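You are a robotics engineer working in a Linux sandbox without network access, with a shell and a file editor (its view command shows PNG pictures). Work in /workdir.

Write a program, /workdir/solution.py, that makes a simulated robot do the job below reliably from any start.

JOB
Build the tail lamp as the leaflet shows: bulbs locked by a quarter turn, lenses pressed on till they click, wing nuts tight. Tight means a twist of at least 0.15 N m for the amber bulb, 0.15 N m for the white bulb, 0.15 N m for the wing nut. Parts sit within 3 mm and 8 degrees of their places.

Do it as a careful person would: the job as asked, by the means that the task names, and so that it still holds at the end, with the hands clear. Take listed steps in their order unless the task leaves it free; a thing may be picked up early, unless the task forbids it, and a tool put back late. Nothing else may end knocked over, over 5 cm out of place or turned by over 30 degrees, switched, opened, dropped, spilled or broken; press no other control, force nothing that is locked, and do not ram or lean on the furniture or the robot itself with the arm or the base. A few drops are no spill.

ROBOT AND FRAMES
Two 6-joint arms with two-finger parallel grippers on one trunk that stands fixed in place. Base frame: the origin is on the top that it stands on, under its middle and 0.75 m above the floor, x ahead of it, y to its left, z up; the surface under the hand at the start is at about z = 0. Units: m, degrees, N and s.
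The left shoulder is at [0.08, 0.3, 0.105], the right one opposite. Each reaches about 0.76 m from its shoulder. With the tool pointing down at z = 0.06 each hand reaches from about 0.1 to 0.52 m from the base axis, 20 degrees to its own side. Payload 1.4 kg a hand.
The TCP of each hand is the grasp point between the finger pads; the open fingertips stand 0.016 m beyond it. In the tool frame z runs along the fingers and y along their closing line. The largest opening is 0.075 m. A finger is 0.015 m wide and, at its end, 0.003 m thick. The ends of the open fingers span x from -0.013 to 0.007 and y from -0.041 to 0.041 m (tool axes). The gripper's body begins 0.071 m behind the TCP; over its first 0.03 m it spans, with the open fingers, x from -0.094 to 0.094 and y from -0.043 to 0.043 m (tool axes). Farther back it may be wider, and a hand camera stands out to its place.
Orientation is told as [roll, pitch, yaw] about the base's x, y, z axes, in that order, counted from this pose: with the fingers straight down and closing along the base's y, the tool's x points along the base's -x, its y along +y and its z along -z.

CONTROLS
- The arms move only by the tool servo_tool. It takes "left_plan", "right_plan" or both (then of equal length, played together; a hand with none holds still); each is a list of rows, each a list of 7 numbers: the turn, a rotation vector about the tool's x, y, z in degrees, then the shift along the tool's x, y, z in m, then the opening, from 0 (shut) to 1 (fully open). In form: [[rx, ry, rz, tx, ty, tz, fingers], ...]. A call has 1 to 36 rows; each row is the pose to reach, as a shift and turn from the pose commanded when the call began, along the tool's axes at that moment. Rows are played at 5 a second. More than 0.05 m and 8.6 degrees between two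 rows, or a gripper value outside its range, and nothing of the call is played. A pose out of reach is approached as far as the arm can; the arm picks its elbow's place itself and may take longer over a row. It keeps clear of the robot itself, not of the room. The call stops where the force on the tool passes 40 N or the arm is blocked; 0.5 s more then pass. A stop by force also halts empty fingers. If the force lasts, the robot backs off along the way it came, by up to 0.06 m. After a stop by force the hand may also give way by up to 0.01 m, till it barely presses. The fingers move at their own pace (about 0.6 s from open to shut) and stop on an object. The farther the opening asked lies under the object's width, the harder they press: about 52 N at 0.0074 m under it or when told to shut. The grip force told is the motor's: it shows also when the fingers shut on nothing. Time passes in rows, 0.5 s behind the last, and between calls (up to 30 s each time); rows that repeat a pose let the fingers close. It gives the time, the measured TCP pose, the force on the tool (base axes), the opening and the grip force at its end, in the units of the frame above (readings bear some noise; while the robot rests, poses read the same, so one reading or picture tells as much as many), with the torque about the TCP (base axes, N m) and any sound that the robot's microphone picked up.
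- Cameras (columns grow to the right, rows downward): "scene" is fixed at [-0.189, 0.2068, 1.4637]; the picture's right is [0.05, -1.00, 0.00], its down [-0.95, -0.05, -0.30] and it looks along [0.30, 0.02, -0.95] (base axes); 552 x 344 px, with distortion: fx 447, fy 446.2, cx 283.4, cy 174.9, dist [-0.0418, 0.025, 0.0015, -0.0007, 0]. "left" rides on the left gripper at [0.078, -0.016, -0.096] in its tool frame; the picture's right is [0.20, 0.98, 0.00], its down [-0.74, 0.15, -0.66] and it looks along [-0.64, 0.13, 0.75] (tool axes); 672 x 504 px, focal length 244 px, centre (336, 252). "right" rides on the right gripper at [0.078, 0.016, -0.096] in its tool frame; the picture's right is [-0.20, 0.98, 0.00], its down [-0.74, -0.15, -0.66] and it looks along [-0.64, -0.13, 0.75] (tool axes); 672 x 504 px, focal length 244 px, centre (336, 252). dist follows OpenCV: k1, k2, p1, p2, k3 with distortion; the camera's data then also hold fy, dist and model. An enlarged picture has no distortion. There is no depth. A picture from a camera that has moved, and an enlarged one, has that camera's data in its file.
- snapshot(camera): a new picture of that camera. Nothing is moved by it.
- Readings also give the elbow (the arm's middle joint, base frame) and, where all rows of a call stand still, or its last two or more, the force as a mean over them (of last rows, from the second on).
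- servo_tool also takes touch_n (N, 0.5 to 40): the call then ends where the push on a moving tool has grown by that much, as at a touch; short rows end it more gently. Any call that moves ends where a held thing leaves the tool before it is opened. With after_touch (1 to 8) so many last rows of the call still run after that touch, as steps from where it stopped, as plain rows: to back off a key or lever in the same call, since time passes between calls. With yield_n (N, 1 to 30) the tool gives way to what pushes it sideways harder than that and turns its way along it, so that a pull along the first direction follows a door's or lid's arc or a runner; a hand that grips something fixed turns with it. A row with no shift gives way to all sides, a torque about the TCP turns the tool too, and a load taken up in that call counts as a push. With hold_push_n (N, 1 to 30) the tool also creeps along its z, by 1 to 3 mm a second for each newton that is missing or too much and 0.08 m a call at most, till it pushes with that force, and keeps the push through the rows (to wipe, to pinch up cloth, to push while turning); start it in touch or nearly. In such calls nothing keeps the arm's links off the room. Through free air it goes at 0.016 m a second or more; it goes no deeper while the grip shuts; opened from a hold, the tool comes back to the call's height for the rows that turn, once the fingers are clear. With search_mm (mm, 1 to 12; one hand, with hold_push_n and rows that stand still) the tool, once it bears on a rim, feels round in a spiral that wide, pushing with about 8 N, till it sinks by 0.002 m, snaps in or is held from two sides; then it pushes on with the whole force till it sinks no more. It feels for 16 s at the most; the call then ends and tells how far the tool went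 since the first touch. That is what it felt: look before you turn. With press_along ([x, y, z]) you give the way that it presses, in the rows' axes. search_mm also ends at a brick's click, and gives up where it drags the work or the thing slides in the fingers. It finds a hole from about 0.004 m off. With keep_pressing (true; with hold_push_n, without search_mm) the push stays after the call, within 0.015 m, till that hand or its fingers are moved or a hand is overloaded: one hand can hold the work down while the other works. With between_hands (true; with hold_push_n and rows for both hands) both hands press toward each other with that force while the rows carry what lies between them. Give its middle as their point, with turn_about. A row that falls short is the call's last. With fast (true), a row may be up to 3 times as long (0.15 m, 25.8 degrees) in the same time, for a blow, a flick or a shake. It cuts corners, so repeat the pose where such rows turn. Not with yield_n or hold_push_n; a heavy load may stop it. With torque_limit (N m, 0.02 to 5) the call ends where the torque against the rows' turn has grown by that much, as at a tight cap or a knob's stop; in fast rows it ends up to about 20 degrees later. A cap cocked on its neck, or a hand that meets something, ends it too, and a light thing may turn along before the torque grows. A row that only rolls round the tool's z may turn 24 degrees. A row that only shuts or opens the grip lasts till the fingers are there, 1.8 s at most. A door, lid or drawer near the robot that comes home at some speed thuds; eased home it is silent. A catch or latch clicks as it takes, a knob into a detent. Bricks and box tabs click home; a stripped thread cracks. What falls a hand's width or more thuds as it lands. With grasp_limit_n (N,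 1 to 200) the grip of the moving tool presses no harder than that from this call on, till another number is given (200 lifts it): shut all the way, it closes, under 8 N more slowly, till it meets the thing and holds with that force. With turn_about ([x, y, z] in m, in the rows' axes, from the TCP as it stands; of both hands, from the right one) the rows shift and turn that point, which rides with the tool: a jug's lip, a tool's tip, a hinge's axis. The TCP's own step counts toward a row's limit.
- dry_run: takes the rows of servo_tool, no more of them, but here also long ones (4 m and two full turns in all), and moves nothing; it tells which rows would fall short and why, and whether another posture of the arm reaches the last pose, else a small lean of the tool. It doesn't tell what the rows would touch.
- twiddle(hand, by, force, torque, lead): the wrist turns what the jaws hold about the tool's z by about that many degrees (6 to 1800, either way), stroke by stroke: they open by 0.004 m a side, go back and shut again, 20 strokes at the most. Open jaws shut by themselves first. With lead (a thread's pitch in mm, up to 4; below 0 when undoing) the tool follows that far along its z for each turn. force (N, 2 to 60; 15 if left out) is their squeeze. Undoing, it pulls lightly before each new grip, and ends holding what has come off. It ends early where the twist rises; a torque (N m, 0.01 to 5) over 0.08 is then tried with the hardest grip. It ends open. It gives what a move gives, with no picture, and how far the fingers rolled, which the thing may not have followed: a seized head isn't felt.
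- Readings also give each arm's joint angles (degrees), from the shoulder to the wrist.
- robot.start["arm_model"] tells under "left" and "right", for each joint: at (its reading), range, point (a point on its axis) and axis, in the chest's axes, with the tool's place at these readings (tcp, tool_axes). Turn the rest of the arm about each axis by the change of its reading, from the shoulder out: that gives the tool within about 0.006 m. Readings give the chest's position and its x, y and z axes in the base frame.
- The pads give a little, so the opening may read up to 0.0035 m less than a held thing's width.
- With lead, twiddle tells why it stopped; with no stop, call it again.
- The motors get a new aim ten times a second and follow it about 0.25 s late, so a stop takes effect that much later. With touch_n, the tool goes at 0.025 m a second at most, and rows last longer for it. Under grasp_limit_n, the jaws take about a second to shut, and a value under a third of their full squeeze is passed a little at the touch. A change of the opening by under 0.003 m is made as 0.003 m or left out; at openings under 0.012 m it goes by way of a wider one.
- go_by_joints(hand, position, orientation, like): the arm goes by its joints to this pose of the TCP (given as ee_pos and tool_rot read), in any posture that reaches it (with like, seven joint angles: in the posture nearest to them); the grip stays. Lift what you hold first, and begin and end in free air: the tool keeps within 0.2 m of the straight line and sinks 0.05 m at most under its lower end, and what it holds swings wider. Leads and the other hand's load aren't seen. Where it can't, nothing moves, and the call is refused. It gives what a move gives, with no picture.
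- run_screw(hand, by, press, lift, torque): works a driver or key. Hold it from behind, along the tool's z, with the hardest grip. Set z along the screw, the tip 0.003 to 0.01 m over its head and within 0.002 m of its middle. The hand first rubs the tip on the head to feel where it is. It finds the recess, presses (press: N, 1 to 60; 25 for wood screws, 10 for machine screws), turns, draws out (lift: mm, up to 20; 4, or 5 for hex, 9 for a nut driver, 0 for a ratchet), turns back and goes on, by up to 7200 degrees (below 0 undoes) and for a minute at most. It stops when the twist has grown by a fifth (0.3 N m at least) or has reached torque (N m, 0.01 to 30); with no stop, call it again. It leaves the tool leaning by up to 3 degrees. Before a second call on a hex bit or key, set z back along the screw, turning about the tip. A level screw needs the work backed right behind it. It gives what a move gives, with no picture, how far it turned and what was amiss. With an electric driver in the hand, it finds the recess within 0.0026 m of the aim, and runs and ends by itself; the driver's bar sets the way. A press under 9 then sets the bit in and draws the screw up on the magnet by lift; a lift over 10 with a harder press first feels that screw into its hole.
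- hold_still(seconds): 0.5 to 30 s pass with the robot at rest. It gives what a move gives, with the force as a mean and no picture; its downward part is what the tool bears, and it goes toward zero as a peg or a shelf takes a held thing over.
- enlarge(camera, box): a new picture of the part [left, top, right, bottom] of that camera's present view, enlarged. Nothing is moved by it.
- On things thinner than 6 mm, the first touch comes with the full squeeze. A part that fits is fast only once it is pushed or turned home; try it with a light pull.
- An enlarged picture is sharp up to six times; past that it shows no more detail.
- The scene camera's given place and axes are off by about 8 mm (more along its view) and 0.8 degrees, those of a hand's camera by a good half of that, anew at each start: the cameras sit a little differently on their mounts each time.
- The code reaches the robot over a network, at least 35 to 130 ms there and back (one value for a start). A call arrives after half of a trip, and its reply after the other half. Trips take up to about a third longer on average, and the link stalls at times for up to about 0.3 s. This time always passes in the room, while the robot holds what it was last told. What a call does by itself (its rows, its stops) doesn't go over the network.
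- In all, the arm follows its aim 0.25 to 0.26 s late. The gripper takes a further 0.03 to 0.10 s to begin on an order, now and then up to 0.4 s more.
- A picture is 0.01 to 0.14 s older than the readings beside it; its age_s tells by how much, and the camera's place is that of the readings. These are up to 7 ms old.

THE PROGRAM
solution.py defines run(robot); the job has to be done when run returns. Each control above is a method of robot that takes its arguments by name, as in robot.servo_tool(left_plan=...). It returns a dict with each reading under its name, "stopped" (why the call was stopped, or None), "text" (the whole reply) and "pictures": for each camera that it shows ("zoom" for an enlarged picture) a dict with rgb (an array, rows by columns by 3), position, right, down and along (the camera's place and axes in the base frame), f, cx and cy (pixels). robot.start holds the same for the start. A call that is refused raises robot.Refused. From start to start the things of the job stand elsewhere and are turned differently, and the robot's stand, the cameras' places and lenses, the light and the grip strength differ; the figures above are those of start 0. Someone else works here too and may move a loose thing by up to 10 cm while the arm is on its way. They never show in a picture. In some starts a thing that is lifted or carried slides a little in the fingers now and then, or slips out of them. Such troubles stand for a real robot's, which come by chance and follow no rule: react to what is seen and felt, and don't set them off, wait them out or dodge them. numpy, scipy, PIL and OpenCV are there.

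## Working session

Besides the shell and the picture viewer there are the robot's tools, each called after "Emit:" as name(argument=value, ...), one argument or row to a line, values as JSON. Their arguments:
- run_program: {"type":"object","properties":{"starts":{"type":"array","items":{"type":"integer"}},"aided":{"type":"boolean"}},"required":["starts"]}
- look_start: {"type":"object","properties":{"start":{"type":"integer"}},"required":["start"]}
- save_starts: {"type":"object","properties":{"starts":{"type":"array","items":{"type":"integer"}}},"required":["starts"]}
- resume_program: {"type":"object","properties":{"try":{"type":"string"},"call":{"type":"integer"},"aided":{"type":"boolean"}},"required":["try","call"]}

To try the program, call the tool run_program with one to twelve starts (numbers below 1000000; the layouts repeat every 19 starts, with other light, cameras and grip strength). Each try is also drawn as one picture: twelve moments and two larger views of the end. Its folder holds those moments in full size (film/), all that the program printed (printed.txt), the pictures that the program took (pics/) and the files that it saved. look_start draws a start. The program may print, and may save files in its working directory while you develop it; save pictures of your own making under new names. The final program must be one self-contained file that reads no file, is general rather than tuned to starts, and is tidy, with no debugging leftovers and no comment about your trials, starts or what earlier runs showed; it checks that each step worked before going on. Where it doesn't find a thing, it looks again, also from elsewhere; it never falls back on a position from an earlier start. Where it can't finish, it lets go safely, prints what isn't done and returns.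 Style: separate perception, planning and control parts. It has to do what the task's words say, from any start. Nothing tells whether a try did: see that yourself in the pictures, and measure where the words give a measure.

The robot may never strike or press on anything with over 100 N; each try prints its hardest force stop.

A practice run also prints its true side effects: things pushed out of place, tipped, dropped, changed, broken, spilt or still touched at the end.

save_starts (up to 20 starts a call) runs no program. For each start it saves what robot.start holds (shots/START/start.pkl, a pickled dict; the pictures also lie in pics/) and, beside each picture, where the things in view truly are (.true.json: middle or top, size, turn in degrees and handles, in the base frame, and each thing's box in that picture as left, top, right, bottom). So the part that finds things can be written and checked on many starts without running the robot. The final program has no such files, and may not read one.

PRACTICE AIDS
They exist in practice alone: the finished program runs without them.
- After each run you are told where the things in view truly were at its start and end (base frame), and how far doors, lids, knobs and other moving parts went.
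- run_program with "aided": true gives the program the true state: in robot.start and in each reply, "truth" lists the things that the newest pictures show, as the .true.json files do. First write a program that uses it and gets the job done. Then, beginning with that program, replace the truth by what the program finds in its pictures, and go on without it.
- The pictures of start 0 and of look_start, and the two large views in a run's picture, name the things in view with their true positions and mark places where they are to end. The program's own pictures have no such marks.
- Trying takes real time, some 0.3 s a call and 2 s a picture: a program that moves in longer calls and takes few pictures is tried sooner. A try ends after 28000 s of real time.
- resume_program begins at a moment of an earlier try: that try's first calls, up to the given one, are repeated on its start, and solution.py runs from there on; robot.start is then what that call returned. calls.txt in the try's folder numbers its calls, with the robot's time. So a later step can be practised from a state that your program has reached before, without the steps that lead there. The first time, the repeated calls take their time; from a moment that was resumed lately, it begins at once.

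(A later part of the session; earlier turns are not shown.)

```bash
cd /workdir && cat src/a_geometry.py src/b_kinematics.py src/c_solids.py src/d_models.py
```

```text
"""Builds the tail lamp of the leaflet with two soft arms and their hand cameras.

The file has five parts: geometry and models, perception, planning, control and the job's steps.
Lengths are in metres and angles in radians; a pose is a 4 x 4 matrix.
"""
import heapq
import itertools
from dataclasses import dataclass, field

import cv2
import numpy as np
from scipy.spatial import ConvexHull
from scipy.spatial.transform import Rotation

# ======================================================================================
# Geometry
# ======================================================================================

MM = 1e-3
DEG = np.pi / 180
EX, EY, EZ = np.eye(3)
TOOL_DOWN = np.diag([-1.0, 1.0, -1.0])
SIDES = ("left", "right")


class Trouble(Exception):
    """A step did not work out."""


def pose(position=(0, 0, 0), axes=None):
    T = np.eye(4)
    T[:3, 3] = position
    if axes is not None:
        T[:3, :3] = axes
    return T


def rot(vector):
    return cv2.Rodrigues(np.asarray(vector, float))[0]


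def rotvec(axes):
    return Rotation.from_matrix(axes[..., :3, :3]).as_rotvec()


def flat(x, y, yaw=0.0, z=0.0):
    return pose((x, y, z), rot(EZ * yaw))


def yaw_of(T):
    return np.arctan2(T[1, 0], T[0, 0])


def inv(T):
    return pose(-T[:3, :3].T @ T[:3, 3], T[:3, :3].T)


def apply(T, points):
    return np.asarray(points) @ T[:3, :3].T + T[:3, 3]


def shifted(T, shift):
    return pose(T[:3, 3] + shift, T[:3, :3])


def nudged(T, step):
    """T turned about its own origin by step[:3] and shifted by step[3:], both in the outer axes."""
    return pose(T[:3, 3] + step[3:], rot(step[:3]) @ T[:3, :3])


def difference(goal, T):
    """The step that nudges T to goal."""
    return np.r_[rotvec(goal[:3, :3] @ T[:3, :3].T), goal[:3, 3] - T[:3, 3]]


def norm(vector):
    return np.linalg.norm(vector, axis=-1)


def unit(vector):
    return vector / norm(vector)[..., None]


def wrap(angle, period=2 * np.pi):
    return (angle + period / 2) % period - period / 2


def tilt_of(T):
    return np.arccos(np.clip(T[2, 2], -1, 1))


def axis_turns(axis, angles):
    """Rotation matrices about the x, y or z axis (0, 1, 2) for an array of angles."""
    i, j = (axis + 1) % 3, (axis + 2) % 3
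    R = np.zeros(np.shape(angles) + (3, 3))
    R[..., axis, axis] = 1
    R[..., i, i] = R[..., j, j] = np.cos(angles)
    R[..., j, i] = np.sin(angles)
    R[..., i, j] = -R[..., j, i]
    return R


# ======================================================================================
# The arms' kinematics
# ======================================================================================

SHOULDER = np.array([0.02, 0.0, 0.105])
UPPER_ARM = np.array([0.0, 0.0, 0.264])
FOREARM = np.array([0.245, 0.0, 0.06])
WRIST = np.array([0.0, 0.0, -0.074])
TOOL = np.array([0.044, 0.0, 0.1662])
JOINT_LOW = np.array([-148, -88, 2, -88, -88, -118]) * DEG
JOINT_HIGH = np.array([148, 118, 175, 88, 88, 118]) * DEG
JOINT_SIGN = {"left": np.array([-1, 1, 1, 1, 1, -1]), "right": np.array([1, 1, 1, 1, -1, 1])}
JOINT_ZERO = np.array([0, 0, 0, 0, 90, 0])
MOUNT = {
    "left": pose((0.0781, -0.0164, -0.096), rot(EZ * -11.7 * DEG) @ rot(EY * -41.05 * DEG) @ rot(EZ * 90 * DEG)),
    "right": pose((0.0781, 0.016, -0.0955), rot(EZ * 11.7 * DEG) @ rot(EY * -41.05 * DEG) @ rot(EZ * 90 * DEG)),
}


def chain(q):
    """Tool poses, joint points and joint axes for joint angles q (..., 6), in the frame of the arm's foot."""
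    q = np.asarray(q, float)
    swing = axis_turns(2, q[..., 0])
    upper = swing @ axis_turns(1, q[..., 1])
    fore = upper @ axis_turns(1, q[..., 2] - np.pi / 2)
    hand = fore @ axis_turns(1, q[..., 3] - np.pi / 2)
    tool = hand @ axis_turns(0, q[..., 4]) @ TOOL_DOWN @ axis_turns(2, q[..., 5])
    shoulder = swing @ SHOULDER
    elbow = shoulder + upper @ UPPER_ARM
    bend = elbow + fore @ FOREARM
    wrist = bend + hand @ WRIST
    T = np.zeros(q.shape[:-1] + (4, 4))
    T[..., :3, :3], T[..., :3, 3], T[..., 3, 3] = tool, wrist + tool @ TOOL, 1
    across = swing[..., 1]
    points = np.stack([0 * shoulder, shoulder, elbow, bend, wrist, wrist], -2)
    axes = np.stack([swing[..., 2], across, across, across, hand[..., 0], tool[..., 2]], -2)
    return T, points, axes


def solve_chain(T):
    """Joint angles (..., 6) for tool poses in the frame of the arm's foot; NaN where too far."""
    wrist = T[..., :3, 3] - T[..., :3, :3] @ TOOL
    swing = np.arctan2(wrist[..., 1], wrist[..., 0])
    M = axis_turns(2, -swing) @ T[..., :3, :3] @ TOOL_DOWN
    pitch = np.arctan2(M[..., 0, 2], M[..., 2, 2])
    lean = -np.arcsin(np.clip(M[..., 1, 2], -1, 1))
    roll = -np.arctan2(M[..., 1, 0], M[..., 1, 1])
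    r = norm(wrist[..., :2]) - SHOULDER[0] - WRIST[2] * np.sin(pitch)
    z = wrist[..., 2] - SHOULDER[2] - WRIST[2] * np.cos(pitch)
    a, b = UPPER_ARM[2], norm(FOREARM)
    cosine = (r * r + z * z - a * a - b * b) / (2 * a * b)
    fold = np.arccos(np.where(np.abs(cosine) < 1, cosine, np.nan))
    shoulder = np.arctan2(r, z) - np.arctan2(b * np.sin(fold), a + b * np.cos(fold))
    elbow = fold + np.arctan2(FOREARM[2], FOREARM[0])
    return np.stack([swing, shoulder, elbow, pitch + np.pi - shoulder - elbow, lean, roll], -1)


def joint_room(q):
    """How far joint angles are from the nearest end of a range; negative beyond it or out of reach."""
    return np.nan_to_num(np.minimum(q - JOINT_LOW, JOINT_HIGH - q).min(-1), nan=-1.0)


def jacobian(q, point=None):
    """Turn and shift (6 x 6) of a point riding with the tool per radian of each joint, in the foot's frame."""
    T, points, axes = chain(q)
    at = T[:3, 3] if point is None else apply(T, point)
    return np.vstack([axes.T, np.cross(axes, at - points).T])


# ======================================================================================
# Solids: convex pieces for the pictures, blocks and balls for keeping clear
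# ======================================================================================

COLOURS = {
    "table": (125, 160, 125), "wood": (175, 130, 85), "dark": (72, 66, 66), "brass": (125, 100, 40),
    "yellow": (235, 190, 50), "white": (230, 225, 210), "amber": (230, 125, 25), "red": (160, 25, 25),
    "rubber": (175, 172, 165), "steel": (190, 185, 175), "finger": (58, 56, 54), "paper": (235, 222, 200),
    "frosted": (160, 180, 155), "unknown": (128, 128, 128),
}
MATERIAL = {name: index for index, name in enumerate(COLOURS)}
SHINY = [MATERIAL["brass"], MATERIAL["steel"]]


class Solid:
    """The convex hull of some points. Only the outlines of traced solids are sought in pictures."""

    def __init__(self, points, material, traced=True):
        hull = ConvexHull(points)
        self.points = np.asarray(points, float)
        self.planes = np.unique(np.round(hull.equations, 6), axis=0).astype(np.float32)
        self.centre = (self.points.min(0) + self.points.max(0)) / 2
        self.radius = norm(self.points - self.centre).max()
        self.material, self.traced = MATERIAL[material], traced

    def depth_along(self, origin, rays):
        """Where each ray enters the solid, in lengths of the ray; infinite for a miss."""
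        height = self.planes[:, :3] @ origin + self.planes[:, 3]
        slope = rays @ self.planes[:, :3].T
        at = -height / np.where(np.abs(slope) < 1e-9, 1e-9, slope)
        enter = np.where(slope <= -1e-9, at, -np.inf).max(1)
        leave = np.where(slope > -1e-9, at, np.inf).min(1)
        return np.where((enter < leave) & (enter > 0), enter, np.inf)


class Rim:
    """A round edge of a shiny part. It hides nothing, and shows where its face (outward, upward) is toward the eye."""

    radius, material, traced = 0.0, MATERIAL["steel"], True

    def __init__(self, radius, height, face=(0, 1), y=0.0):
        self.points = lathe([(radius, height)], y=y, sides=48)
        self.centre = self.points.mean(0)
        self.faces = face[0] * unit(self.points - self.centre) + face[1] * EZ


def prism(outline, low, high):
    return np.array([(x, y, z) for z in (low, high) for x, y in outline])


def slab(half_x, half_y, low, high, x=0.0, y=0.0, corner=0.0):
    turns = np.array([0, 30, 60, 90] if corner else [0]) * DEG
    return prism([(x + i * (half_x - corner + corner * np.cos(a)), y + j * (half_y - corner + corner * np.sin(a)))
                  for i in (-1, 1) for j in (-1, 1) for a in turns], low, high)


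def bevelled(half_x, half_y, low, high, bevel=MM):
    return np.vstack([slab(half_x, half_y - bevel, low + bevel, high - bevel),
                      slab(half_x - bevel, half_y, low + bevel, high - bevel),
                      slab(half_x - bevel, half_y - bevel, low, high)])


def lathe(profile, x=0.0, y=0.0, sides=24):
    """Rings of (radius, height) round an upright axis."""
    turns = np.arange(sides) * 2 * np.pi / sides
    ring = np.c_[np.cos(turns), np.sin(turns)] * (1 + (np.pi / sides) ** 2 / 3)
    return np.vstack([np.c_[ring * radius + (x, y), np.full(sides, z)] for radius, z in profile])


def frame_along(start, end):
    """A pose at start whose z points to end."""
    z = unit(np.subtract(end, start, dtype=float))
    x = unit(np.cross(EY if abs(z[1]) < 0.9 else EZ, z))
    return pose(start, np.c_[x, np.cross(z, x), z])


def rod(start, end, radius):
    length = norm(np.subtract(end, start))
    return apply(frame_along(start, end), lathe([(radius, 0), (radius, length)], sides=10))


@dataclass
class Block:
    """A box whose upright edges may be rounded, as far as to a cylinder."""
    pose: np.ndarray
    half: tuple
    corner: float = 0.0

    def placed(self, T):
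        return Block(T @ self.pose, self.half, self.corner)

    def distance(self, points):
        beyond = np.abs((points - self.pose[:3, 3]) @ self.pose[:3, :3]) - self.half
        x, y = beyond[..., 0] + self.corner, beyond[..., 1] + self.corner
        aside = np.hypot(np.maximum(x, 0), np.maximum(y, 0)) + np.minimum(np.maximum(x, y), 0) - self.corner
        above = beyond[..., 2]
        return np.hypot(np.maximum(aside, 0), np.maximum(above, 0)) + np.minimum(np.maximum(aside, above), 0)


def block(half_x, half_y, low, high, x=0.0, y=0.0, corner=0.0):
    return Block(pose((x, y, (low + high) / 2)), (half_x, half_y, (high - low) / 2), corner)


def post(radius, low, high, x=0.0, y=0.0):
    return block(radius, radius, low, high, x, y, radius)


def beam(start, end, radius):
    half = norm(np.subtract(end, start)) / 2
    return Block(frame_along(start, end) @ pose(EZ * half), (radius, radius, half + radius / 2), radius)


def beads(start, end, radius, pitch):
    """Balls (x, y, z, radius) in a row."""
    count = int(np.ceil(norm(np.subtract(end, start)) / pitch)) + 1
    return np.c_[np.linspace(start, end, count), np.full(count, radius)]


# ======================================================================================
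# Models of the gripper, the station and the parts
# ======================================================================================

FULL_OPENING = 0.075
FINGERTIP = 0.016
# Cuts through a finger, in mm: height over its tip, least and greatest x, inner and outer face from the pad.
FINGER_CUTS = MM * np.array([(0, -3.8, 3.7, 0.6, 2.0), (2, -6.5, 6.3, 0, 2.9), (20, -20, 6.5, 0, 6),
                             (44, -39, 7, 1, 13.5), (58, -65, 7, 1.5, 22), (71, -88, 8, 2, 30)])


def finger_solids(side):
    def cut(height, back, front, inner, outer):
        return [(x, side * y, FINGERTIP - height) for x in (back, front) for y in (inner, outer)]
    cuts = [cut(*row) for row in FINGER_CUTS]
    return [Solid(sum(cuts[:3], []), "finger")] + [Solid(a + b, "finger", False) for a, b in zip(cuts[2:], cuts[3:])]


FINGERS = {side: finger_solids(side) for side in (-1, 1)}
PALM = [Solid(slab(0.045, 0.056, -0.1, -0.064, -0.04), "finger", False)]


def gripper_scene(width):
    """The gripper's solids in the tool frame."""
    return [(pose(EY * side * width / 2), solids) for side, solids in FINGERS.items()] + [(np.eye(4), PALM)]


def gripper_balls(width):
    """Balls that fill the gripper, in the tool frame; those far from the fingertips have room to spare."""
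    rows = []
    for height in MM * np.array([1.5, 7, 14, 22, 31, 41, 52, 63]):
        back, front, _, outer = (np.interp(height, FINGER_CUTS[:, 0], FINGER_CUTS[:, k]) for k in range(1, 5))
        radius = outer / 2
        rows += [beads((back + radius, side * (width / 2 + radius), FINGERTIP - height),
                       (front - radius, side * (width / 2 + radius), FINGERTIP - height),
                       radius + height / 30, max(5 * MM, 1.6 * radius)) for side in (-1, 1)]
    rows += [beads((-0.078, y, -0.074), (-0.006, y, -0.074), 0.02, 0.025) for y in (-0.04, -0.014, 0.014, 0.04)]
    rows += [beads((-0.044, 0, -0.105), (-0.044, 0, -0.135), 0.038, 0.03),
             beads((0.0, 0, -0.12), (0.06, 0, -0.108), 0.018, 0.02),
             beads((0.086, -0.016, -0.105), (0.086, 0.016, -0.105), 0.024, 0.04)]
    return np.vstack(rows)


# The world is the housing's frame: origin on the table under its middle, y toward the amber end, z up.
BOARD_TOP, FLOOR, WALL_TOP, SOCKET_TOP, STUD_TOP = 0.018, 0.032, 0.042, 0.046, 0.045
SOCKETS, STUDS = (0.062, 0.0, -0.062), (0.126, -0.126)
WALL_CUT = [(0.0035, FLOOR - MM), (0.0035, 0.04), (0.002, 0.0419), (0, 0.0419), (0, FLOOR - MM)]
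HOUSING = [
    Solid(bevelled(0.0477, 0.1498, 0, BOARD_TOP), "wood"),
    Solid(bevelled(0.0197, 0.1418, BOARD_TOP, FLOOR), "dark"),
    Solid(bevelled(0.0327, 0.0947, BOARD_TOP, FLOOR), "dark"),
    *(Solid([(side * (0.032 - inset), y, z) for inset, z in WALL_CUT for y in (-0.094, 0.094)], "dark")
      for side in (-1, 1)),
    *(Solid([(x, side * (0.094 - inset), z) for inset, z in WALL_CUT for x in (-0.032, 0.032)], "dark")
      for side in (-1, 1)),
    *(Solid(lathe([(0.01, FLOOR), (0.01, SOCKET_TOP)], y=y), "brass") for y in SOCKETS),
    *(Rim(0.01, SOCKET_TOP, (0.7, 0), y) for y in SOCKETS), *(Rim(0.0079, 0.045, (-0.7, 0.7), y) for y in SOCKETS),
    *(Solid(lathe([(0.0029, FLOOR), (0.0029, 0.0437), (0.002, STUD_TOP)], y=y, sides=12), "brass") for y in STUDS),
]
HOUSING_BLOCKS = [
    block(0.048, 0.15, -0.02, BOARD_TOP), block(0.02, 0.142, 0, FLOOR), block(0.033, 0.095, 0, FLOOR),
    *(block(0.0015, 0.094, 0, WALL_TOP, x=x) for x in (-0.0305, 0.0305)),
    *(block(0.032, 0.0015, 0, WALL_TOP, y=y) for y in (-0.0925, 0.0925)),
    *(post(0.01, 0, SOCKET_TOP, y=y) for y in SOCKETS), *(post(0.003, 0, STUD_TOP, y=y) for y in STUDS),
]
ROBOT_BLOCKS = [post(0.048, -0.02, 0.08), post(0.035, 0, 0.7, x=-0.01)]
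FOOT_BLOCKS = [block(0.04, 0.102, -0.02, 0.012), post(0.04, 0, 0.07), post(0.062, 0.055, 0.15)]


def tool_axes(yaw, lean=0.0):
    """Fingers down, turned by yaw, then leant about the closing line; a positive lean lowers the camera."""
    return rot(EZ * yaw) @ TOOL_DOWN @ rot(EY * -lean)


@dataclass
class Grasp:
    """The tool's pose in a part's frame, the width that it holds and the opening on the way there."""
    tool: np.ndarray
    width: float
    opening: float
    fitting: bool = True
    cost: float = 0.0


def pinch(at, depth, yaw, lean, width, opening, **more):
    """A grasp whose pads meet at a point, with the fingertips so far beyond it. Angles are in degrees."""
    axes = tool_axes(yaw * DEG, lean * DEG)
    return Grasp(pose(at - axes @ (-depth / 6, 0, FINGERTIP - depth), axes), width, opening, **more)


@dataclass(eq=False)
class Kind:
    """A kind of part. Its frame has the origin in the middle of its underside as it is fitted, z up."""
    name: str
    solids: list
    blocks: list
    balls: np.ndarray
    folds: int
    grasps: list
    squeeze: float
    rests: list = field(default_factory=lambda: [np.eye(4)])
    standing_solids: list = None

    def looks(self, T):
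        return self.standing_solids if self.standing_solids and tilt_of(T) < 45 * DEG else self.solids

    def twins(self, T):
        """The poses in which the part looks the same as in T; no folds means that it is round."""
        if not self.folds and tilt_of(T) > 30 * DEG:
            across = unit(np.cross(EZ, T[:3, 2]))
            return np.array([pose(T[:3, 3], np.c_[np.cross(y, T[:3, 2]), y, T[:3, 2]]) for y in (across, -across)])
        count = self.folds or 24
        return np.array([T @ flat(0, 0, 2 * np.pi * k / count) for k in range(count)])

    @staticmethod
    def settled(T):
        """How a part comes to rest that is let go on the table: from a small tilt it rights itself."""
        return flat(*T[:2, 3], yaw_of(T)) if tilt_of(T) < 30 * DEG else T

    @property
    def middle(self):
        return (self.balls[:, :3].min(0) + self.balls[:, :3].max(0)) / 2

    @property
    def reach(self):
        return (norm(self.balls[:, :3] - self.middle) + self.balls[:, 3]).max()


def seal_kind():
    bars = [(0.0022, 0.087, x, 0) for x in (-0.026, 0.026)] + [(0.025, 0.0022, 0, y) for y in (-0.088, 0.088)]
    bars += [(0.027, 0.0073, 0, y) for y in (-0.031, 0.031)]
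    rim = [(-0.026, -0.088, 0.0015), (0.026, -0.088, 0.0015), (0.026, 0.088, 0.0015), (-0.026, 0.088, 0.0015)]
    return Kind("seal", [Solid(slab(a, b, 0, 0.003, x, y), "rubber") for a, b, x, y in bars],
                [block(a, b, 0, 0.003, x, y) for a, b, x, y in bars],
                np.vstack([beads(a, b, 0.002, 0.015) for a, b in zip(rim, rim[1:] + rim[:1])]), 2,
                [pinch((0, y, 0.0015), 0.004, 0, lean, 0.014, 0.026)
                 for y in (-0.031, 0.031) for lean in (0, 10, 20, 30)], 30)


def reflector_kind():
    ring = lathe([(0.016, 0.007)], sides=10)
    looks = [Solid(lathe([(0.023, 0), (0.023, 0.014)]), "steel", False), Rim(0.023, 0.014), Rim(0.0218, 0.014),
             Rim(0.0104, 0.003, (-0.69, 0.72)), Rim(0.023, 0, (1, 0))]
    return Kind("reflector", looks,
                [post(0.023, 0, 0.014)], np.c_[ring, np.full(10, 0.007)], 0,
                [pinch((0, 0, 0.009), 0.005 - abs(lean) / 3e4, 0, lean, 0.046, 0.062, fitting=abs(lean) < 20)
                 for lean in (0, 15, -15, 30, 42)], 30)


def bulb_kind(colour):
    neck = MM * np.array([(7.3, 16), (8.3, 19.2), (10.5, 23.2)])
    globe = MM * np.array([(10.5, 23.2), (12.5, 28.2), (12.95, 33.2), (12.1, 38.2), (9.7, 42.2), (5.3, 45.2), (1, 46)])
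    cap = MM * np.array([(6.6, 0.4), (7.4, 1.2), (7.4, 16)])
    return Kind(colour + " bulb",
                [Solid(lathe(cap), "steel"), Solid(lathe(neck), colour), Solid(lathe(globe), colour)],
                [post(0.0075, 0, 0.02), post(0.013, 0.023, 0.044)],
                np.array([(0, 0, 0.033, 0.013), (0, 0, 0.018, 0.0075), (0, 0, 0.007, 0.007)]), 0,
                [pinch((0, 0, 0.033), 0.008, 0, lean, 0.026, 0.044, cost=float(-70 < lean < -15))
                 for lean in (0, 15, -15, 30, -30, 38, -38, 44, -44, 52, -52, 60, -60, 80, -80, 100, -100, 115, -115)],
                25, [pose((-0.0227, 0, 0.0073), rot(EY * 80 * DEG))])


def lens_kind(colour):
    cap = np.vstack([slab(0.0277, 0.0277, 0.047, 0.0492, corner=0.003), slab(0.026, 0.026, 0.0492, 0.051, corner=0.003)])
    walls = Solid(slab(0.0277, 0.0277, 0, 0.047, corner=0.003), "frosted" if colour == "white" else colour)
    corners = np.array(list(itertools.product((-0.021, 0, 0.021), (-0.021, 0, 0.021), (0.008, 0.026, 0.044))))
    return Kind(colour + " lens", [walls, Solid(cap, colour)], [block(0.028, 0.028, 0, 0.052, corner=0.003)],
                np.c_[corners, np.full(27, 0.008)], 4,
                [pinch((0, 0, 0.038), 0.012, 0, lean, 0.056, FULL_OPENING, fitting=abs(lean) < 20)
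                 for lean in (0, 15, -15, 30, 45, 55)], 45)


def guard_kind():
    bends = [(0.1035, 0.002), (0.098, 0.0076), (0.098, 0.055), (0.0922, 0.061)]
    line = bends + [(-y, z) for y, z in bends[::-1]]
    wires = [((x, *a), (x, *b)) for x in (-0.014, 0.014) for a, b in zip(line, line[1:])]
    wires += [((-0.014, y, 0.061), (0.014, y, 0.061)) for y in (-0.031, 0.031)]
    soles = [beads((-0.015, y, 0.0025), (0.015, y, 0.0025), 0.0025, 0.01) for y in (-0.136, -0.118, 0.118, 0.136)]
    grasps = [pinch((0, 0, 0.061), 0.0045, 0, lean, 0.066, FULL_OPENING) for lean in (0, 12)]
    grasps += [pinch((0, y, 0.061), 0.009, 90, lean, 0.032, 0.056, fitting=False, cost=abs(y) * 20)
               for y in (0, -0.045, 0.045, -0.075, 0.075) for lean in (0, 20, 40)]
    return Kind("guard", [Solid(slab(0.018, 0.02, 0, 0.003, y=y, corner=0.002), "yellow") for y in (-0.118, 0.118)]
                + [Solid(rod(a, b, 0.002), "yellow") for a, b in wires],
                [block(0.018, 0.02, 0, 0.003, y=y) for y in (-0.118, 0.118)] + [beam(a, b, 0.002) for a, b in wires],
                np.vstack(soles + [beads(a, b, 0.002, 0.016) for a, b in wires]), 2, grasps, 45)


def nut_kind():
    wing = MM * np.array([(6, 1.7), (11, 4), (15.9, 10.9), (15.8, 15.7), (13, 17.6), (9.2, 16.6), (5, 9.8)])

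    def wings(corners, faces):
        return [Solid([(side * x, y, z) for x, z in corners for y in faces], "steel") for side in (-1, 1)]

    lying = wings(wing, (0.0013, 0.0015)) + [Solid(lathe([(0.0065, 0), (0.0065, 0.0102)]), "steel")]
    standing = wings(wing[3:], (-0.0015, 0.0015)) + [Solid(lathe([(0.0065, 0.0099), (0.0065, 0.0102)]), "steel")]
    grasps = [pinch((0, 0, 0.007), 0.004, 0, lean, 0.013, 0.026) for lean in (0, 15, -15, 28, -28)]
    grasps += [pinch((0, 0, 0.013), 0.0025, 90, lean, 0.032, 0.046, fitting=False)
               for lean in (54, -54, 60, -60, 75, -75, 90, -90, 110, -110)]
    return Kind("wing nut", lying, [post(0.0065, 0, 0.01), block(0.016, 0.0015, 0.004, 0.0176)],
                np.array([(0, 0, 0.0055, 0.0055), (0.012, 0, 0.013, 0.004), (-0.012, 0, 0.013, 0.004)]), 2, grasps, 40,
                [pose((0, 0.009, 0.0065), rot(EX * 90 * DEG)), np.eye(4), pose(EZ * 0.0025, rot(EX * 22 * DEG))],
                standing)


SEAL, REFLECTOR, GUARD, NUT = seal_kind(), reflector_kind(), guard_kind(), nut_kind()
AMBER_BULB, WHITE_BULB = bulb_kind("amber"), bulb_kind("white")
AMBER_LENS, RED_LENS, WHITE_LENS = lens_kind("amber"), lens_kind("red"), lens_kind("white")


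@dataclass(eq=False)
class Thing:
    """Something on the bench. Parts have a kind; the rest only has to be kept clear of."""
    pose: np.ndarray
    kind: Kind = None
    blocks: list = ()
    solids: list = ()
    fitted: bool = False

    @property
    def middle(self):
        return apply(self.pose, self.kind.middle)


@dataclass
class Load:
    """A part in the fingers and its pose in the tool's frame."""
    part: Thing
    grasp: Grasp
    pose: np.ndarray
    width: float


class Bench:
    """What is known to stand on the table."""

    def __init__(self):
        self.housing = Thing(np.eye(4), blocks=HOUSING_BLOCKS, solids=HOUSING)
        self.things = [self.housing]

    def loose(self, kind):
        return [thing for thing in self.things if thing.kind is kind and not thing.fitted]

    def scene(self, *without):
        return [(thing.pose, thing.kind.looks(thing.pose) if thing.kind else thing.solids)
                for thing in self.things if thing not in without]

    def blocks(self, *without):
        return [piece.placed(thing.pose) for thing in self.things if thing not in without
                for piece in (thing.kind or thing).blocks]
```

```bash
cd /workdir && cat src/e_outline.py src/f_calibration.py src/g_eyes.py
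```

```text
# ======================================================================================
# Perception: fitting the outlines of solids to pictures
# ======================================================================================

def shade(rgb):
    """Colour measures whose differences hardly depend on exposure or colour cast."""
    log = np.log(np.asarray(rgb, np.float32) + 12)
    return np.stack([2 * (log[..., 0] - log[..., 1]), log[..., 2] - log[..., 1], 0.35 * log[..., 1]], -1)


SHADES = shade(list(COLOURS.values()))


class View:
    """A picture, the pose of its camera (x right, y down, z along) and the gripper's solids in it."""

    def __init__(self, picture, camera, gripper=()):
        self.rgb = np.asarray(picture["rgb"], np.float32)
        self.focal = picture["f"]
        self.centre = np.array([picture["cx"], picture["cy"]], float) - 0.5
        self.size = np.array(self.rgb.shape[1::-1])
        self.pose = camera
        self.gripper = gripper

    def project(self, points):
        """Pixels and depths of points."""
        local = (points - self.pose[:3, 3]) @ self.pose[:3, :3]
        return local[..., :2] / np.maximum(local[..., 2:], 0.005) * self.focal + self.centre, local[..., 2]

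    def rays(self, pixels):
        """Directions of pixels, scaled to a depth of one."""
        slope = (np.asarray(pixels, float) - self.centre) / self.focal
        return slope @ self.pose[:3, :2].T + self.pose[:3, 2]

    def on_level(self, pixels, height=0.0):
        rays = self.rays(pixels)
        return self.pose[:3, 3] + rays * ((height - self.pose[2, 3]) / np.minimum(rays[..., 2:], -1e-3))

    def contains(self, pixels, margin=0):
        return ((pixels >= margin) & (pixels <= self.size - 1 - margin)).all(-1)

    def near_things(self):
        return [(self.pose @ T, solids) for T, solids in self.gripper]

    def cast(self, pixels, scene):
        """Depth, material and place in the scene's list of what each pixel shows first."""
        rays, origin = self.rays(pixels), self.pose[:3, 3]
        down = rays[:, 2] < -0.05
        depth = np.where(down, -origin[2] / np.minimum(rays[:, 2], -0.05), 10.0)
        material = np.where(down, MATERIAL["table"], MATERIAL["unknown"])
        owner = np.full(len(rays), -1)
        square = (rays * rays).sum(1)
        for index, (T, solids) in enumerate(scene):
            start, local = (origin - T[:3, 3]) @ T[:3, :3], rays @ T[:3, :3]
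            for solid in solids:
                to = solid.centre - start
                near = np.flatnonzero(to @ to - (local @ to) ** 2 / square < solid.radius ** 2)
                if len(near):
                    found = solid.depth_along(start, local[near])
                    first = found < depth[near] + (owner[near] < 0) * 0.02
                    hit = near[first]
                    depth[hit], material[hit], owner[hit] = found[first], solid.material, index
        return depth, material, owner

    def cover(self, scene, grow=0):
        """The pixels that the scene's solids cover."""
        mask = np.zeros(self.rgb.shape[:2], np.uint8)
        for T, solids in scene:
            for solid in solids:
                pixels, depth = self.project(apply(T, solid.points))
                if depth.max() > 0.01:
                    hull = cv2.convexHull(np.clip(pixels, -2e4, 2e4).astype(np.float32))
                    cv2.fillConvexPoly(mask, np.round(hull).astype(np.int32), 1)
        if grow:
            mask = cv2.dilate(mask, cv2.getStructuringElement(cv2.MORPH_ELLIPSE, (2 * grow + 1,) * 2))
        return mask > 0

    def sample(self, image, pixels):
        at = pixels.astype(np.float32)
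        return cv2.remap(image, at[..., 0], at[..., 1], cv2.INTER_LINEAR, borderMode=cv2.BORDER_REPLICATE)


class Outline:
    """Points on the visible outline of a body, with the change of colour expected across each."""

    MARGIN = 1.5

    def __init__(self, view, T, solids, scene, spacing):
        self.view = view
        pieces = [self.round_solid(view, T, solid, index, spacing) for index, solid in enumerate(solids)
                  if solid.traced]
        table = np.vstack([np.zeros((0, 13))] + pieces)
        table = table[view.contains(table[:, 3:5], 4)]
        everything = [(T, solids)] + list(scene) + view.near_things()
        across = self.MARGIN * table[:, 5:7]
        depth, material, owner = (found.reshape(2, -1) for found in view.cast(
            np.vstack([table[:, 3:5] - across, table[:, 3:5] + across]), everything))
        contrast = SHADES[material[1]] - SHADES[material[0]]
        rim = np.array([isinstance(solid, Rim) for solid in solids])[table[:, 9].astype(int)]
        silhouette = ((owner[0] == 0) & (material[0] == table[:, 8]) & (depth[0] > table[:, 7] - 0.012)
                      & (depth[1] > table[:, 7] - 0.004) & (material[1] != MATERIAL["unknown"]) & (norm(contrast) > 0.15))
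        keep = np.where(rim, ((owner == 0) | (depth > table[:, 7] - 0.004)).all(0), silhouette)
        table, contrast = table[keep], contrast[keep]
        self.points, self.pixels, self.normals, self.depths = table[:, :3], table[:, 3:5], table[:, 5:7], table[:, 7]
        self.solid, self.corners, self.share = table[:, 9].astype(int), table[:, 10:12].astype(int), table[:, 12]
        self.change = (contrast / np.maximum(norm(contrast), 0.15)[:, None] ** 2).astype(np.float32)
        self.shiny = (rim | np.isin(material, SHINY).any(0))[keep]

    @staticmethod
    def round_solid(view, T, solid, index, spacing):
        points = apply(T, solid.points)
        pixels, depth = view.project(points)
        if depth.min() < 0.01 or (pixels.max(0) < 0).any() or (pixels.min(0) > view.size).any():
            return np.zeros((0, 13))
        start = cv2.convexHull(pixels.astype(np.float32), returnPoints=False)[:, 0]
        end = np.roll(start, -1)
        edge = pixels[end] - pixels[start]
        length = np.maximum(norm(edge), 1e-6)
        run = np.r_[0, np.cumsum(length)]
        along = np.arange(spacing / 2, run[-1], spacing)
        on = np.searchsorted(run, along) - 1
        if isinstance(solid, Rim):
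            shown = ((solid.faces @ T[:3, :3].T * unit(view.pose[:3, 3] - points)).sum(1) > 0.05)[start[on]]
            along, on = along[shown], on[shown]
        a, b, share = start[on], end[on], (along - run[on]) / length[on]
        at = pixels[a] + share[:, None] * edge[on]
        share = share * depth[a] / (share * depth[a] + (1 - share) * depth[b])
        return np.c_[points[a] + share[:, None] * (points[b] - points[a]), at,
                     edge[on][:, ::-1] * (1, -1) / length[on, None], depth[a] + share * (depth[b] - depth[a]),
                     np.tile((solid.material, index), (len(on), 1)), a, b, share]

    def pull(self):
        """Pixels that each point moves outward per metre that it is shifted along x, y and z."""
        view = self.view
        inward = -(self.normals * (self.pixels - view.centre)).sum(1) / view.focal
        return np.c_[self.normals, inward] @ view.pose[:3, :3].T * (view.focal / self.depths)[:, None]

    def jacobian(self, pivot):
        pull = self.pull()
        return np.c_[np.cross(self.points - pivot, pull), pull]

    def profiles(self, reach):
        """Across each point: how well the colour changes as expected, and how sharp an edge there is.

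        Metal mirrors its surroundings, so any edge will do there.
        """
        width = 2 * reach + 1
        steps = np.arange(-reach - 2, reach + 3)
        pixels = self.pixels[:, None] + steps[None, :, None] * self.normals[:, None]
        along = 1.5 * self.normals[:, None, ::-1] * (1, -1)
        rgb = sum(self.view.sample(self.view.rgb, pixels + k * along) for k in (-1, 0, 1)) / 3

        def rise(values):
            return (values[:, 3:3 + width] - values[:, 1:1 + width] + values[:, 4:] - values[:, :width]) / 2

        match = np.where(self.shiny[:, None], (norm(rise(np.log(rgb + 12))) - 0.06) / 0.4,
                         rise(np.einsum("nsc,nc->ns", shade(rgb), self.change)))
        return np.clip(match, 0, 1), norm(rgb[:, 3:3 + width] - rgb[:, 1:1 + width])

    def edges(self, reach):
        """How far outside each point the picture has its edge, and how far that edge can be trusted."""
        match, sharp = self.profiles(reach)
        steps, rows = np.arange(-reach, reach + 1), np.arange(len(match))
        best = np.clip((match * np.sqrt(sharp) * np.exp(-0.5 * (steps / reach) ** 2)).argmax(1), 2, 2 * reach - 2)
        best += np.stack([sharp[rows, best + k] for k in (-1, 0, 1)], 1).argmax(1) - 1
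        before, peak, after = (sharp[rows, best + k] for k in (-1, 0, 1))
        between = np.clip(0.5 * (before - after) / np.minimum(before - 2 * peak + after, -1e-3), -1, 1)
        found = match[rows, best]
        return steps[best] + between, np.clip(2.5 * found, 0, 1) * (found > 0.15)


@dataclass
class Fit:
    """A fitted pose, the step that led to it and what the pictures tell about that step."""
    pose: np.ndarray
    step: np.ndarray
    information: np.ndarray = field(default_factory=lambda: np.zeros((6, 6)))
    count: int = 0
    score: float = 0.0


def coarse_shift(match, jacobian, reach, spread, random):
    """The parameters that lay the outline on most matching edges, by a narrowing random search."""
    mean, covariance = np.zeros(jacobian.shape[1]), np.eye(jacobian.shape[1]) * spread ** 2
    rows = np.arange(len(match))
    for draws, blur in ((1200, 4), (300, 3), (300, 2), (300, 1.5), (300, 1), (300, 1)):
        soft = cv2.GaussianBlur(match, (0, 0), sigmaX=blur * reach / 30 + 0.3, sigmaY=1e-3)
        soft = np.pad(soft, ((0, 0), (1, 1)))
        trials = random.multivariate_normal(mean, covariance, draws)
        trials[0] = mean
        at = np.clip(np.round(trials @ jacobian.T).astype(int) + reach + 1, 0, 2 * reach + 2)
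        best = trials[np.argsort(-soft[rows, at].sum(1))[:25]]
        mean, covariance = best.mean(0), np.atleast_2d(np.cov(best.T)) * 1.5 + np.eye(len(mean)) * spread ** 2 * 1e-4
    return best[0]


def freedom(turn, shift, axes=np.eye(3)):
    """The steps (6 x n) that a fit may take: how far it may turn about and shift along the given axes."""
    sizes = np.r_[np.broadcast_to(turn, 3), np.broadcast_to(shift, 3)]
    return (np.kron(np.eye(2), axes) * sizes)[:, sizes > 0]


def fit_outline(views, T, solids, scene, steps, pivot=None, reaches=None):
    """Moves a body from the pose T, within the given steps about the pivot, till its outline fits the views."""
    pivot = T[:3, 3] if pivot is None else pivot
    random = np.random.default_rng(0)
    x = np.zeros(steps.shape[1])

    def moved():
        return nudged(pose(pivot), steps @ x) @ pose(-pivot) @ T

    def trace(spacing):
        return [outline for outline in (Outline(view, moved(), solids, scene, spacing) for view in views)
                if len(outline.points)]

    if reaches is None:
        doubt = np.hstack([1] + [norm(outline.jacobian(pivot) @ steps) for outline in trace(12)])
        widest = min(2.5 * np.percentile(doubt, 80), 80)
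        reaches = [int(widest / 2 ** k) for k in range(4) if widest / 2 ** k >= 9] + [6, 4, 4]
    for reach in reaches:
        outlines = trace(7 if reach > 8 else 4)
        if sum(len(outline.points) for outline in outlines) < 8:
            return Fit(moved(), steps @ x)
        full = np.vstack([outline.jacobian(pivot + (steps @ x)[3:]) for outline in outlines])
        J = full @ steps
        if reach > 8:
            match = np.vstack([outline.profiles(reach)[0] for outline in outlines])
            x += coarse_shift(match, J, reach, reach / reaches[0], random)
            continue
        offset, trust = np.hstack([outline.edges(reach) for outline in outlines])
        change = np.zeros(len(x))
        for scale in (2.5, 1.5, 1.0, 1.0):
            weight = trust / (1 + ((offset - J @ change) / scale) ** 2) ** 2
            change = np.linalg.solve((J.T * weight) @ J + np.eye(len(x)), (J.T * weight) @ offset - x)
        x += change
    good = (trust > 0.3) & (np.abs(offset - J @ change) < 1.5)
    return Fit(moved(), steps @ x, (full.T * weight) @ full, len(good), good.mean())


# ======================================================================================
# Perception: where the arms, their cameras and the housing truly are
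# ======================================================================================

def weight_torques(q):
    """Rough torques of the arm's own weight on its joints."""
    T, points, axes = chain(q)
    masses = [(points[1:3].mean(0), 1.3, 2), (points[2:4].mean(0), 0.9, 3), (points[4], 0.85, 4),
              (apply(T, (-0.04, 0, -0.09)), 0.7, 6)]
    return sum((np.cross(at - points, -9.81 * mass * EZ) * axes).sum(1) * (np.arange(6) < carried_by)
               for at, mass, carried_by in masses)


class Calibration:
    """Estimates the errors of both arms and the robot's place in the housing's frame.

    An arm has 20 unknowns: joint offsets, sag per N m, the tilt of its foot and a step of its camera mount.
    The last three unknowns are the x, y and yaw of the robot's base.
    """

    OFFSET, SAG, TILT, CAMERA = slice(0, 6), slice(6, 12), slice(12, 14), slice(14, 20)
    USUAL = np.r_[np.zeros(6), np.array([0, 0.03, 0.01, 0.42, 0.4, 0]) * DEG, 0, -0.9 * DEG, np.zeros(6)]
    SPREAD = np.r_[np.array([1.5, 1.2, 1.2, 1.8, 2.2, 3.0]) * DEG, np.array([0.01, 0.04, 0.05, 0.15, 0.2, 0.01]) * DEG,
                   0.3 * DEG, 0.6 * DEG, [0.4 * DEG] * 3, [4.5 * MM] * 3]
    PLAY = np.array([0.35, 0.05, 0.03, 0.05, 0.12, 0.11])
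    SCATTER = np.r_[[0.15 * DEG] * 3, [0.7 * MM] * 3]

    def __init__(self, feet):
        self.feet = feet
        self.prior = np.r_[self.USUAL, self.USUAL, np.zeros(3)]
        self.spread = np.r_[self.SPREAD, self.SPREAD, 0.03, 0.03, 4 * DEG]
        self.x = self.prior.copy()
        self.covariance = np.diag(self.spread ** 2)
        self.sightings, self.fingertips = [], {}

    @staticmethod
    def span(side):
        return slice(20 * SIDES.index(side), 20 * SIDES.index(side) + 20)

    def of(self, side, part):
        return self.x[self.span(side)][part]

    @property
    def base(self):
        return flat(*self.x[40:])

    def start_from(self, base):
        self.sightings = []
        self.prior[40:] = *base[:2, 3], yaw_of(base)
        self.x = self.prior.copy()
        self.solve()

    def foot(self, side):
        return self.base @ pose(self.feet[side], rot(np.r_[self.of(side, self.TILT), 0]))

    def mount(self, side):
        return nudged(MOUNT[side], self.of(side, self.CAMERA))

    def joint_error(self, side, q):
        return self.of(side, self.OFFSET) + self.of(side, self.SAG) * weight_torques(q)

    def true_joints(self, side, reading, aim):
        return reading + self.joint_error(side, reading) - self.PLAY * np.clip(aim - reading, -1.2 * DEG, 1.2 * DEG)

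    def camera(self, side, reading, aim):
        """The camera's pose and its steps per unknown."""
        q, foot, mount = self.true_joints(side, reading, aim), self.foot(side), self.mount(side)
        tool = foot @ chain(q)[0]
        camera = tool @ mount
        joints = np.kron(np.eye(2), foot[:3, :3]) @ jacobian(q, mount[:3, 3])
        level = self.base[:3, :2].T
        tilts = np.c_[level, np.cross(level, camera[:3, 3] - foot[:3, 3])].T
        J = np.zeros((6, len(self.x)))
        J[:, self.span(side)] = np.c_[joints, joints * weight_torques(reading), tilts, np.kron(np.eye(2), tool[:3, :3])]
        J[3, 40] = J[4, 41] = 1
        J[:, 42] = np.r_[EZ, np.cross(EZ, camera[:3, 3] - self.base[:3, 3])]
        return camera, J

    def doubt(self, side, reading, aim):
        """The steps by which the camera may be off."""
        J = self.camera(side, reading, aim)[1]
        return np.linalg.cholesky(J @ self.covariance @ J.T + np.diag(2 * self.SCATTER) ** 2)

    def add_sighting(self, side, reading, aim, camera, information):
        """Takes in a camera pose that was measured against the housing."""
        covariance = np.linalg.inv(information + np.eye(6)) + np.diag(self.SCATTER ** 2)
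        self.sightings.append((side, reading, aim, camera, np.linalg.inv(covariance)))
        self.solve()

    def add_fingertips(self, side, mount, information):
        """Takes in a camera mount that was measured against the fingers."""
        floor = np.diag(np.r_[[0.3 * DEG] * 3, [0.3 * MM] * 3] ** 2)
        self.fingertips[side] = mount, np.linalg.inv(np.linalg.inv(information + np.eye(6)) + floor)
        self.solve()

    def residuals(self):
        for side, reading, aim, seen, weight in self.sightings:
            camera, J = self.camera(side, reading, aim)
            yield difference(seen, camera), J, weight
        for side, (mount, weight) in self.fingertips.items():
            J = np.zeros((6, len(self.x)))
            J[:, self.span(side)][:, self.CAMERA] = np.eye(6)
            yield difference(mount, self.mount(side)), J, weight

    def solve(self):
        for robust in (False, True, True) if len(self.sightings) < 20 else (True,):
            A, b = np.diag(self.spread ** -2.0), (self.prior - self.x) / self.spread ** 2
            for error, J, weight in self.residuals():
                weight = weight / (1 + robust * error @ weight @ error / 25)
                A += J.T @ weight @ J
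                b += J.T @ weight @ error
            self.covariance = np.linalg.inv(A)
            self.x += self.covariance @ b


# ======================================================================================
# Perception: measuring with the hand cameras
# ======================================================================================

class Eyes:
    """Takes pictures and measures the housing and the parts in them."""

    SIZE, FOCAL = np.array([672, 504]), 244.0
    GOOD = 0.45

    def __init__(self, robot, bench, calibration):
        self.robot, self.bench, self.calibration = robot, bench, calibration

    def view(self, arm, around=None, reach=0.06):
        """A picture; with a point to look at, an enlarged one of what lies within reach of it."""
        mount = self.calibration.mount(arm.side)
        camera = arm.tool @ mount
        local = None if around is None else apply(inv(camera), around)
        if local is None or local[2] < reach:
            picture = self.robot.snapshot(camera=arm.side)["pictures"][arm.side]
        else:
            half = np.clip(reach / local[2] * self.FOCAL * 4 / 3, 57, self.SIZE[0] / 2) * np.array([1, 0.75])
            centre = np.clip(local[:2] / local[2] * self.FOCAL + self.SIZE / 2, half, self.SIZE - half)
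            box = np.round(np.r_[centre - half, centre + half]).astype(int).tolist()
            picture = self.robot.enlarge(camera=arm.side, box=box)["pictures"]["zoom"]
        return View(picture, camera, [(inv(mount) @ T, solids) for T, solids in gripper_scene(arm.width)])

    def scene(self, arm, *without):
        if arm.load:
            arm.load.part.pose = arm.tool @ arm.load.pose
        return self.bench.scene(*without)

    def measure_fingertips(self, arm):
        """Finds the camera's mount from the outline of the open fingers."""
        view = self.view(arm, apply(arm.tool, EZ * 0.004), 0.045)
        view.gripper = []
        tool = arm.tool
        fingers = [Solid(apply(T, solid.points), "finger", solid.traced)
                   for T, solids in gripper_scene(arm.width) for solid in solids]
        fit = fit_outline([view], tool, fingers, self.scene(arm), freedom(0.3 * DEG, 4 * MM), view.pose[:3, 3])
        if fit.score > self.GOOD:
            turn = np.kron(np.eye(2), tool[:3, :3])
            self.calibration.add_fingertips(arm.side, inv(fit.pose) @ view.pose, turn.T @ fit.information @ turn)
        return fit

    def anchor(self, arm, view):
        """Measures the camera against the housing; the calibration learns from it and the rest is corrected."""
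        calibration, housing = self.calibration, self.bench.housing
        steps = 1.3 * calibration.doubt(arm.side, arm.reading, arm.aim)
        fit = fit_outline([view], housing.pose, HOUSING, self.scene(arm, housing), steps, view.pose[:3, 3])
        if fit.score > self.GOOD and fit.count * fit.score > 50:
            view.pose = inv(fit.pose) @ view.pose
            calibration.add_sighting(arm.side, arm.reading, arm.aim, view.pose, fit.information)
            arm.correction = view.pose @ inv(calibration.camera(arm.side, arm.reading, arm.aim)[0])
            return fit
        return None

    def fit_part(self, arm, view, part, T, steps):
        return fit_outline([view], T, part.kind.looks(T), self.scene(arm, part), steps, apply(T, part.kind.middle))

    def measure(self, arm, part, shift, turn, height=0.0):
        """Measures a part at rest, near where it is thought to be. Tells whether it is there."""
        view = self.view(arm, part.middle, max(0.04, 1.1 * part.kind.reach + 3 * shift))
        spins = part.kind.folds or tilt_of(part.pose) > 30 * DEG
        fit = self.fit_part(arm, view, part, part.pose, freedom((0, 0, turn * bool(spins)), (shift, shift, height)))
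        if fit.score > self.GOOD:
            part.pose = fit.pose
        return fit

    def measure_load(self, arm, view):
        """Measures how the part sits in the fingers: first near where it was, then as if it had slid."""
        load, tool = arm.load, arm.tool
        round_part = not load.part.kind.folds
        fits = [self.fit_part(arm, view, load.part, tool @ load.pose, np.c_[
            freedom((square, turn, square), (shift, 0.25 * MM, shift), tool[:3, :3]), np.r_[0, 0, 0, EZ * slide]])
            for square, turn, shift, slide in ((0.3 * DEG, 0.5 * DEG, 0.3 * MM, 0.1 * MM),
                                               ((0.4 + round_part) * DEG, 4 * DEG, 1.2 * MM, 3 * MM))]
        fit = fits[int(fits[1].score > fits[0].score + 0.08)]
        if fit.score > self.GOOD:
            load.pose = inv(tool) @ fit.pose
        return fit
```

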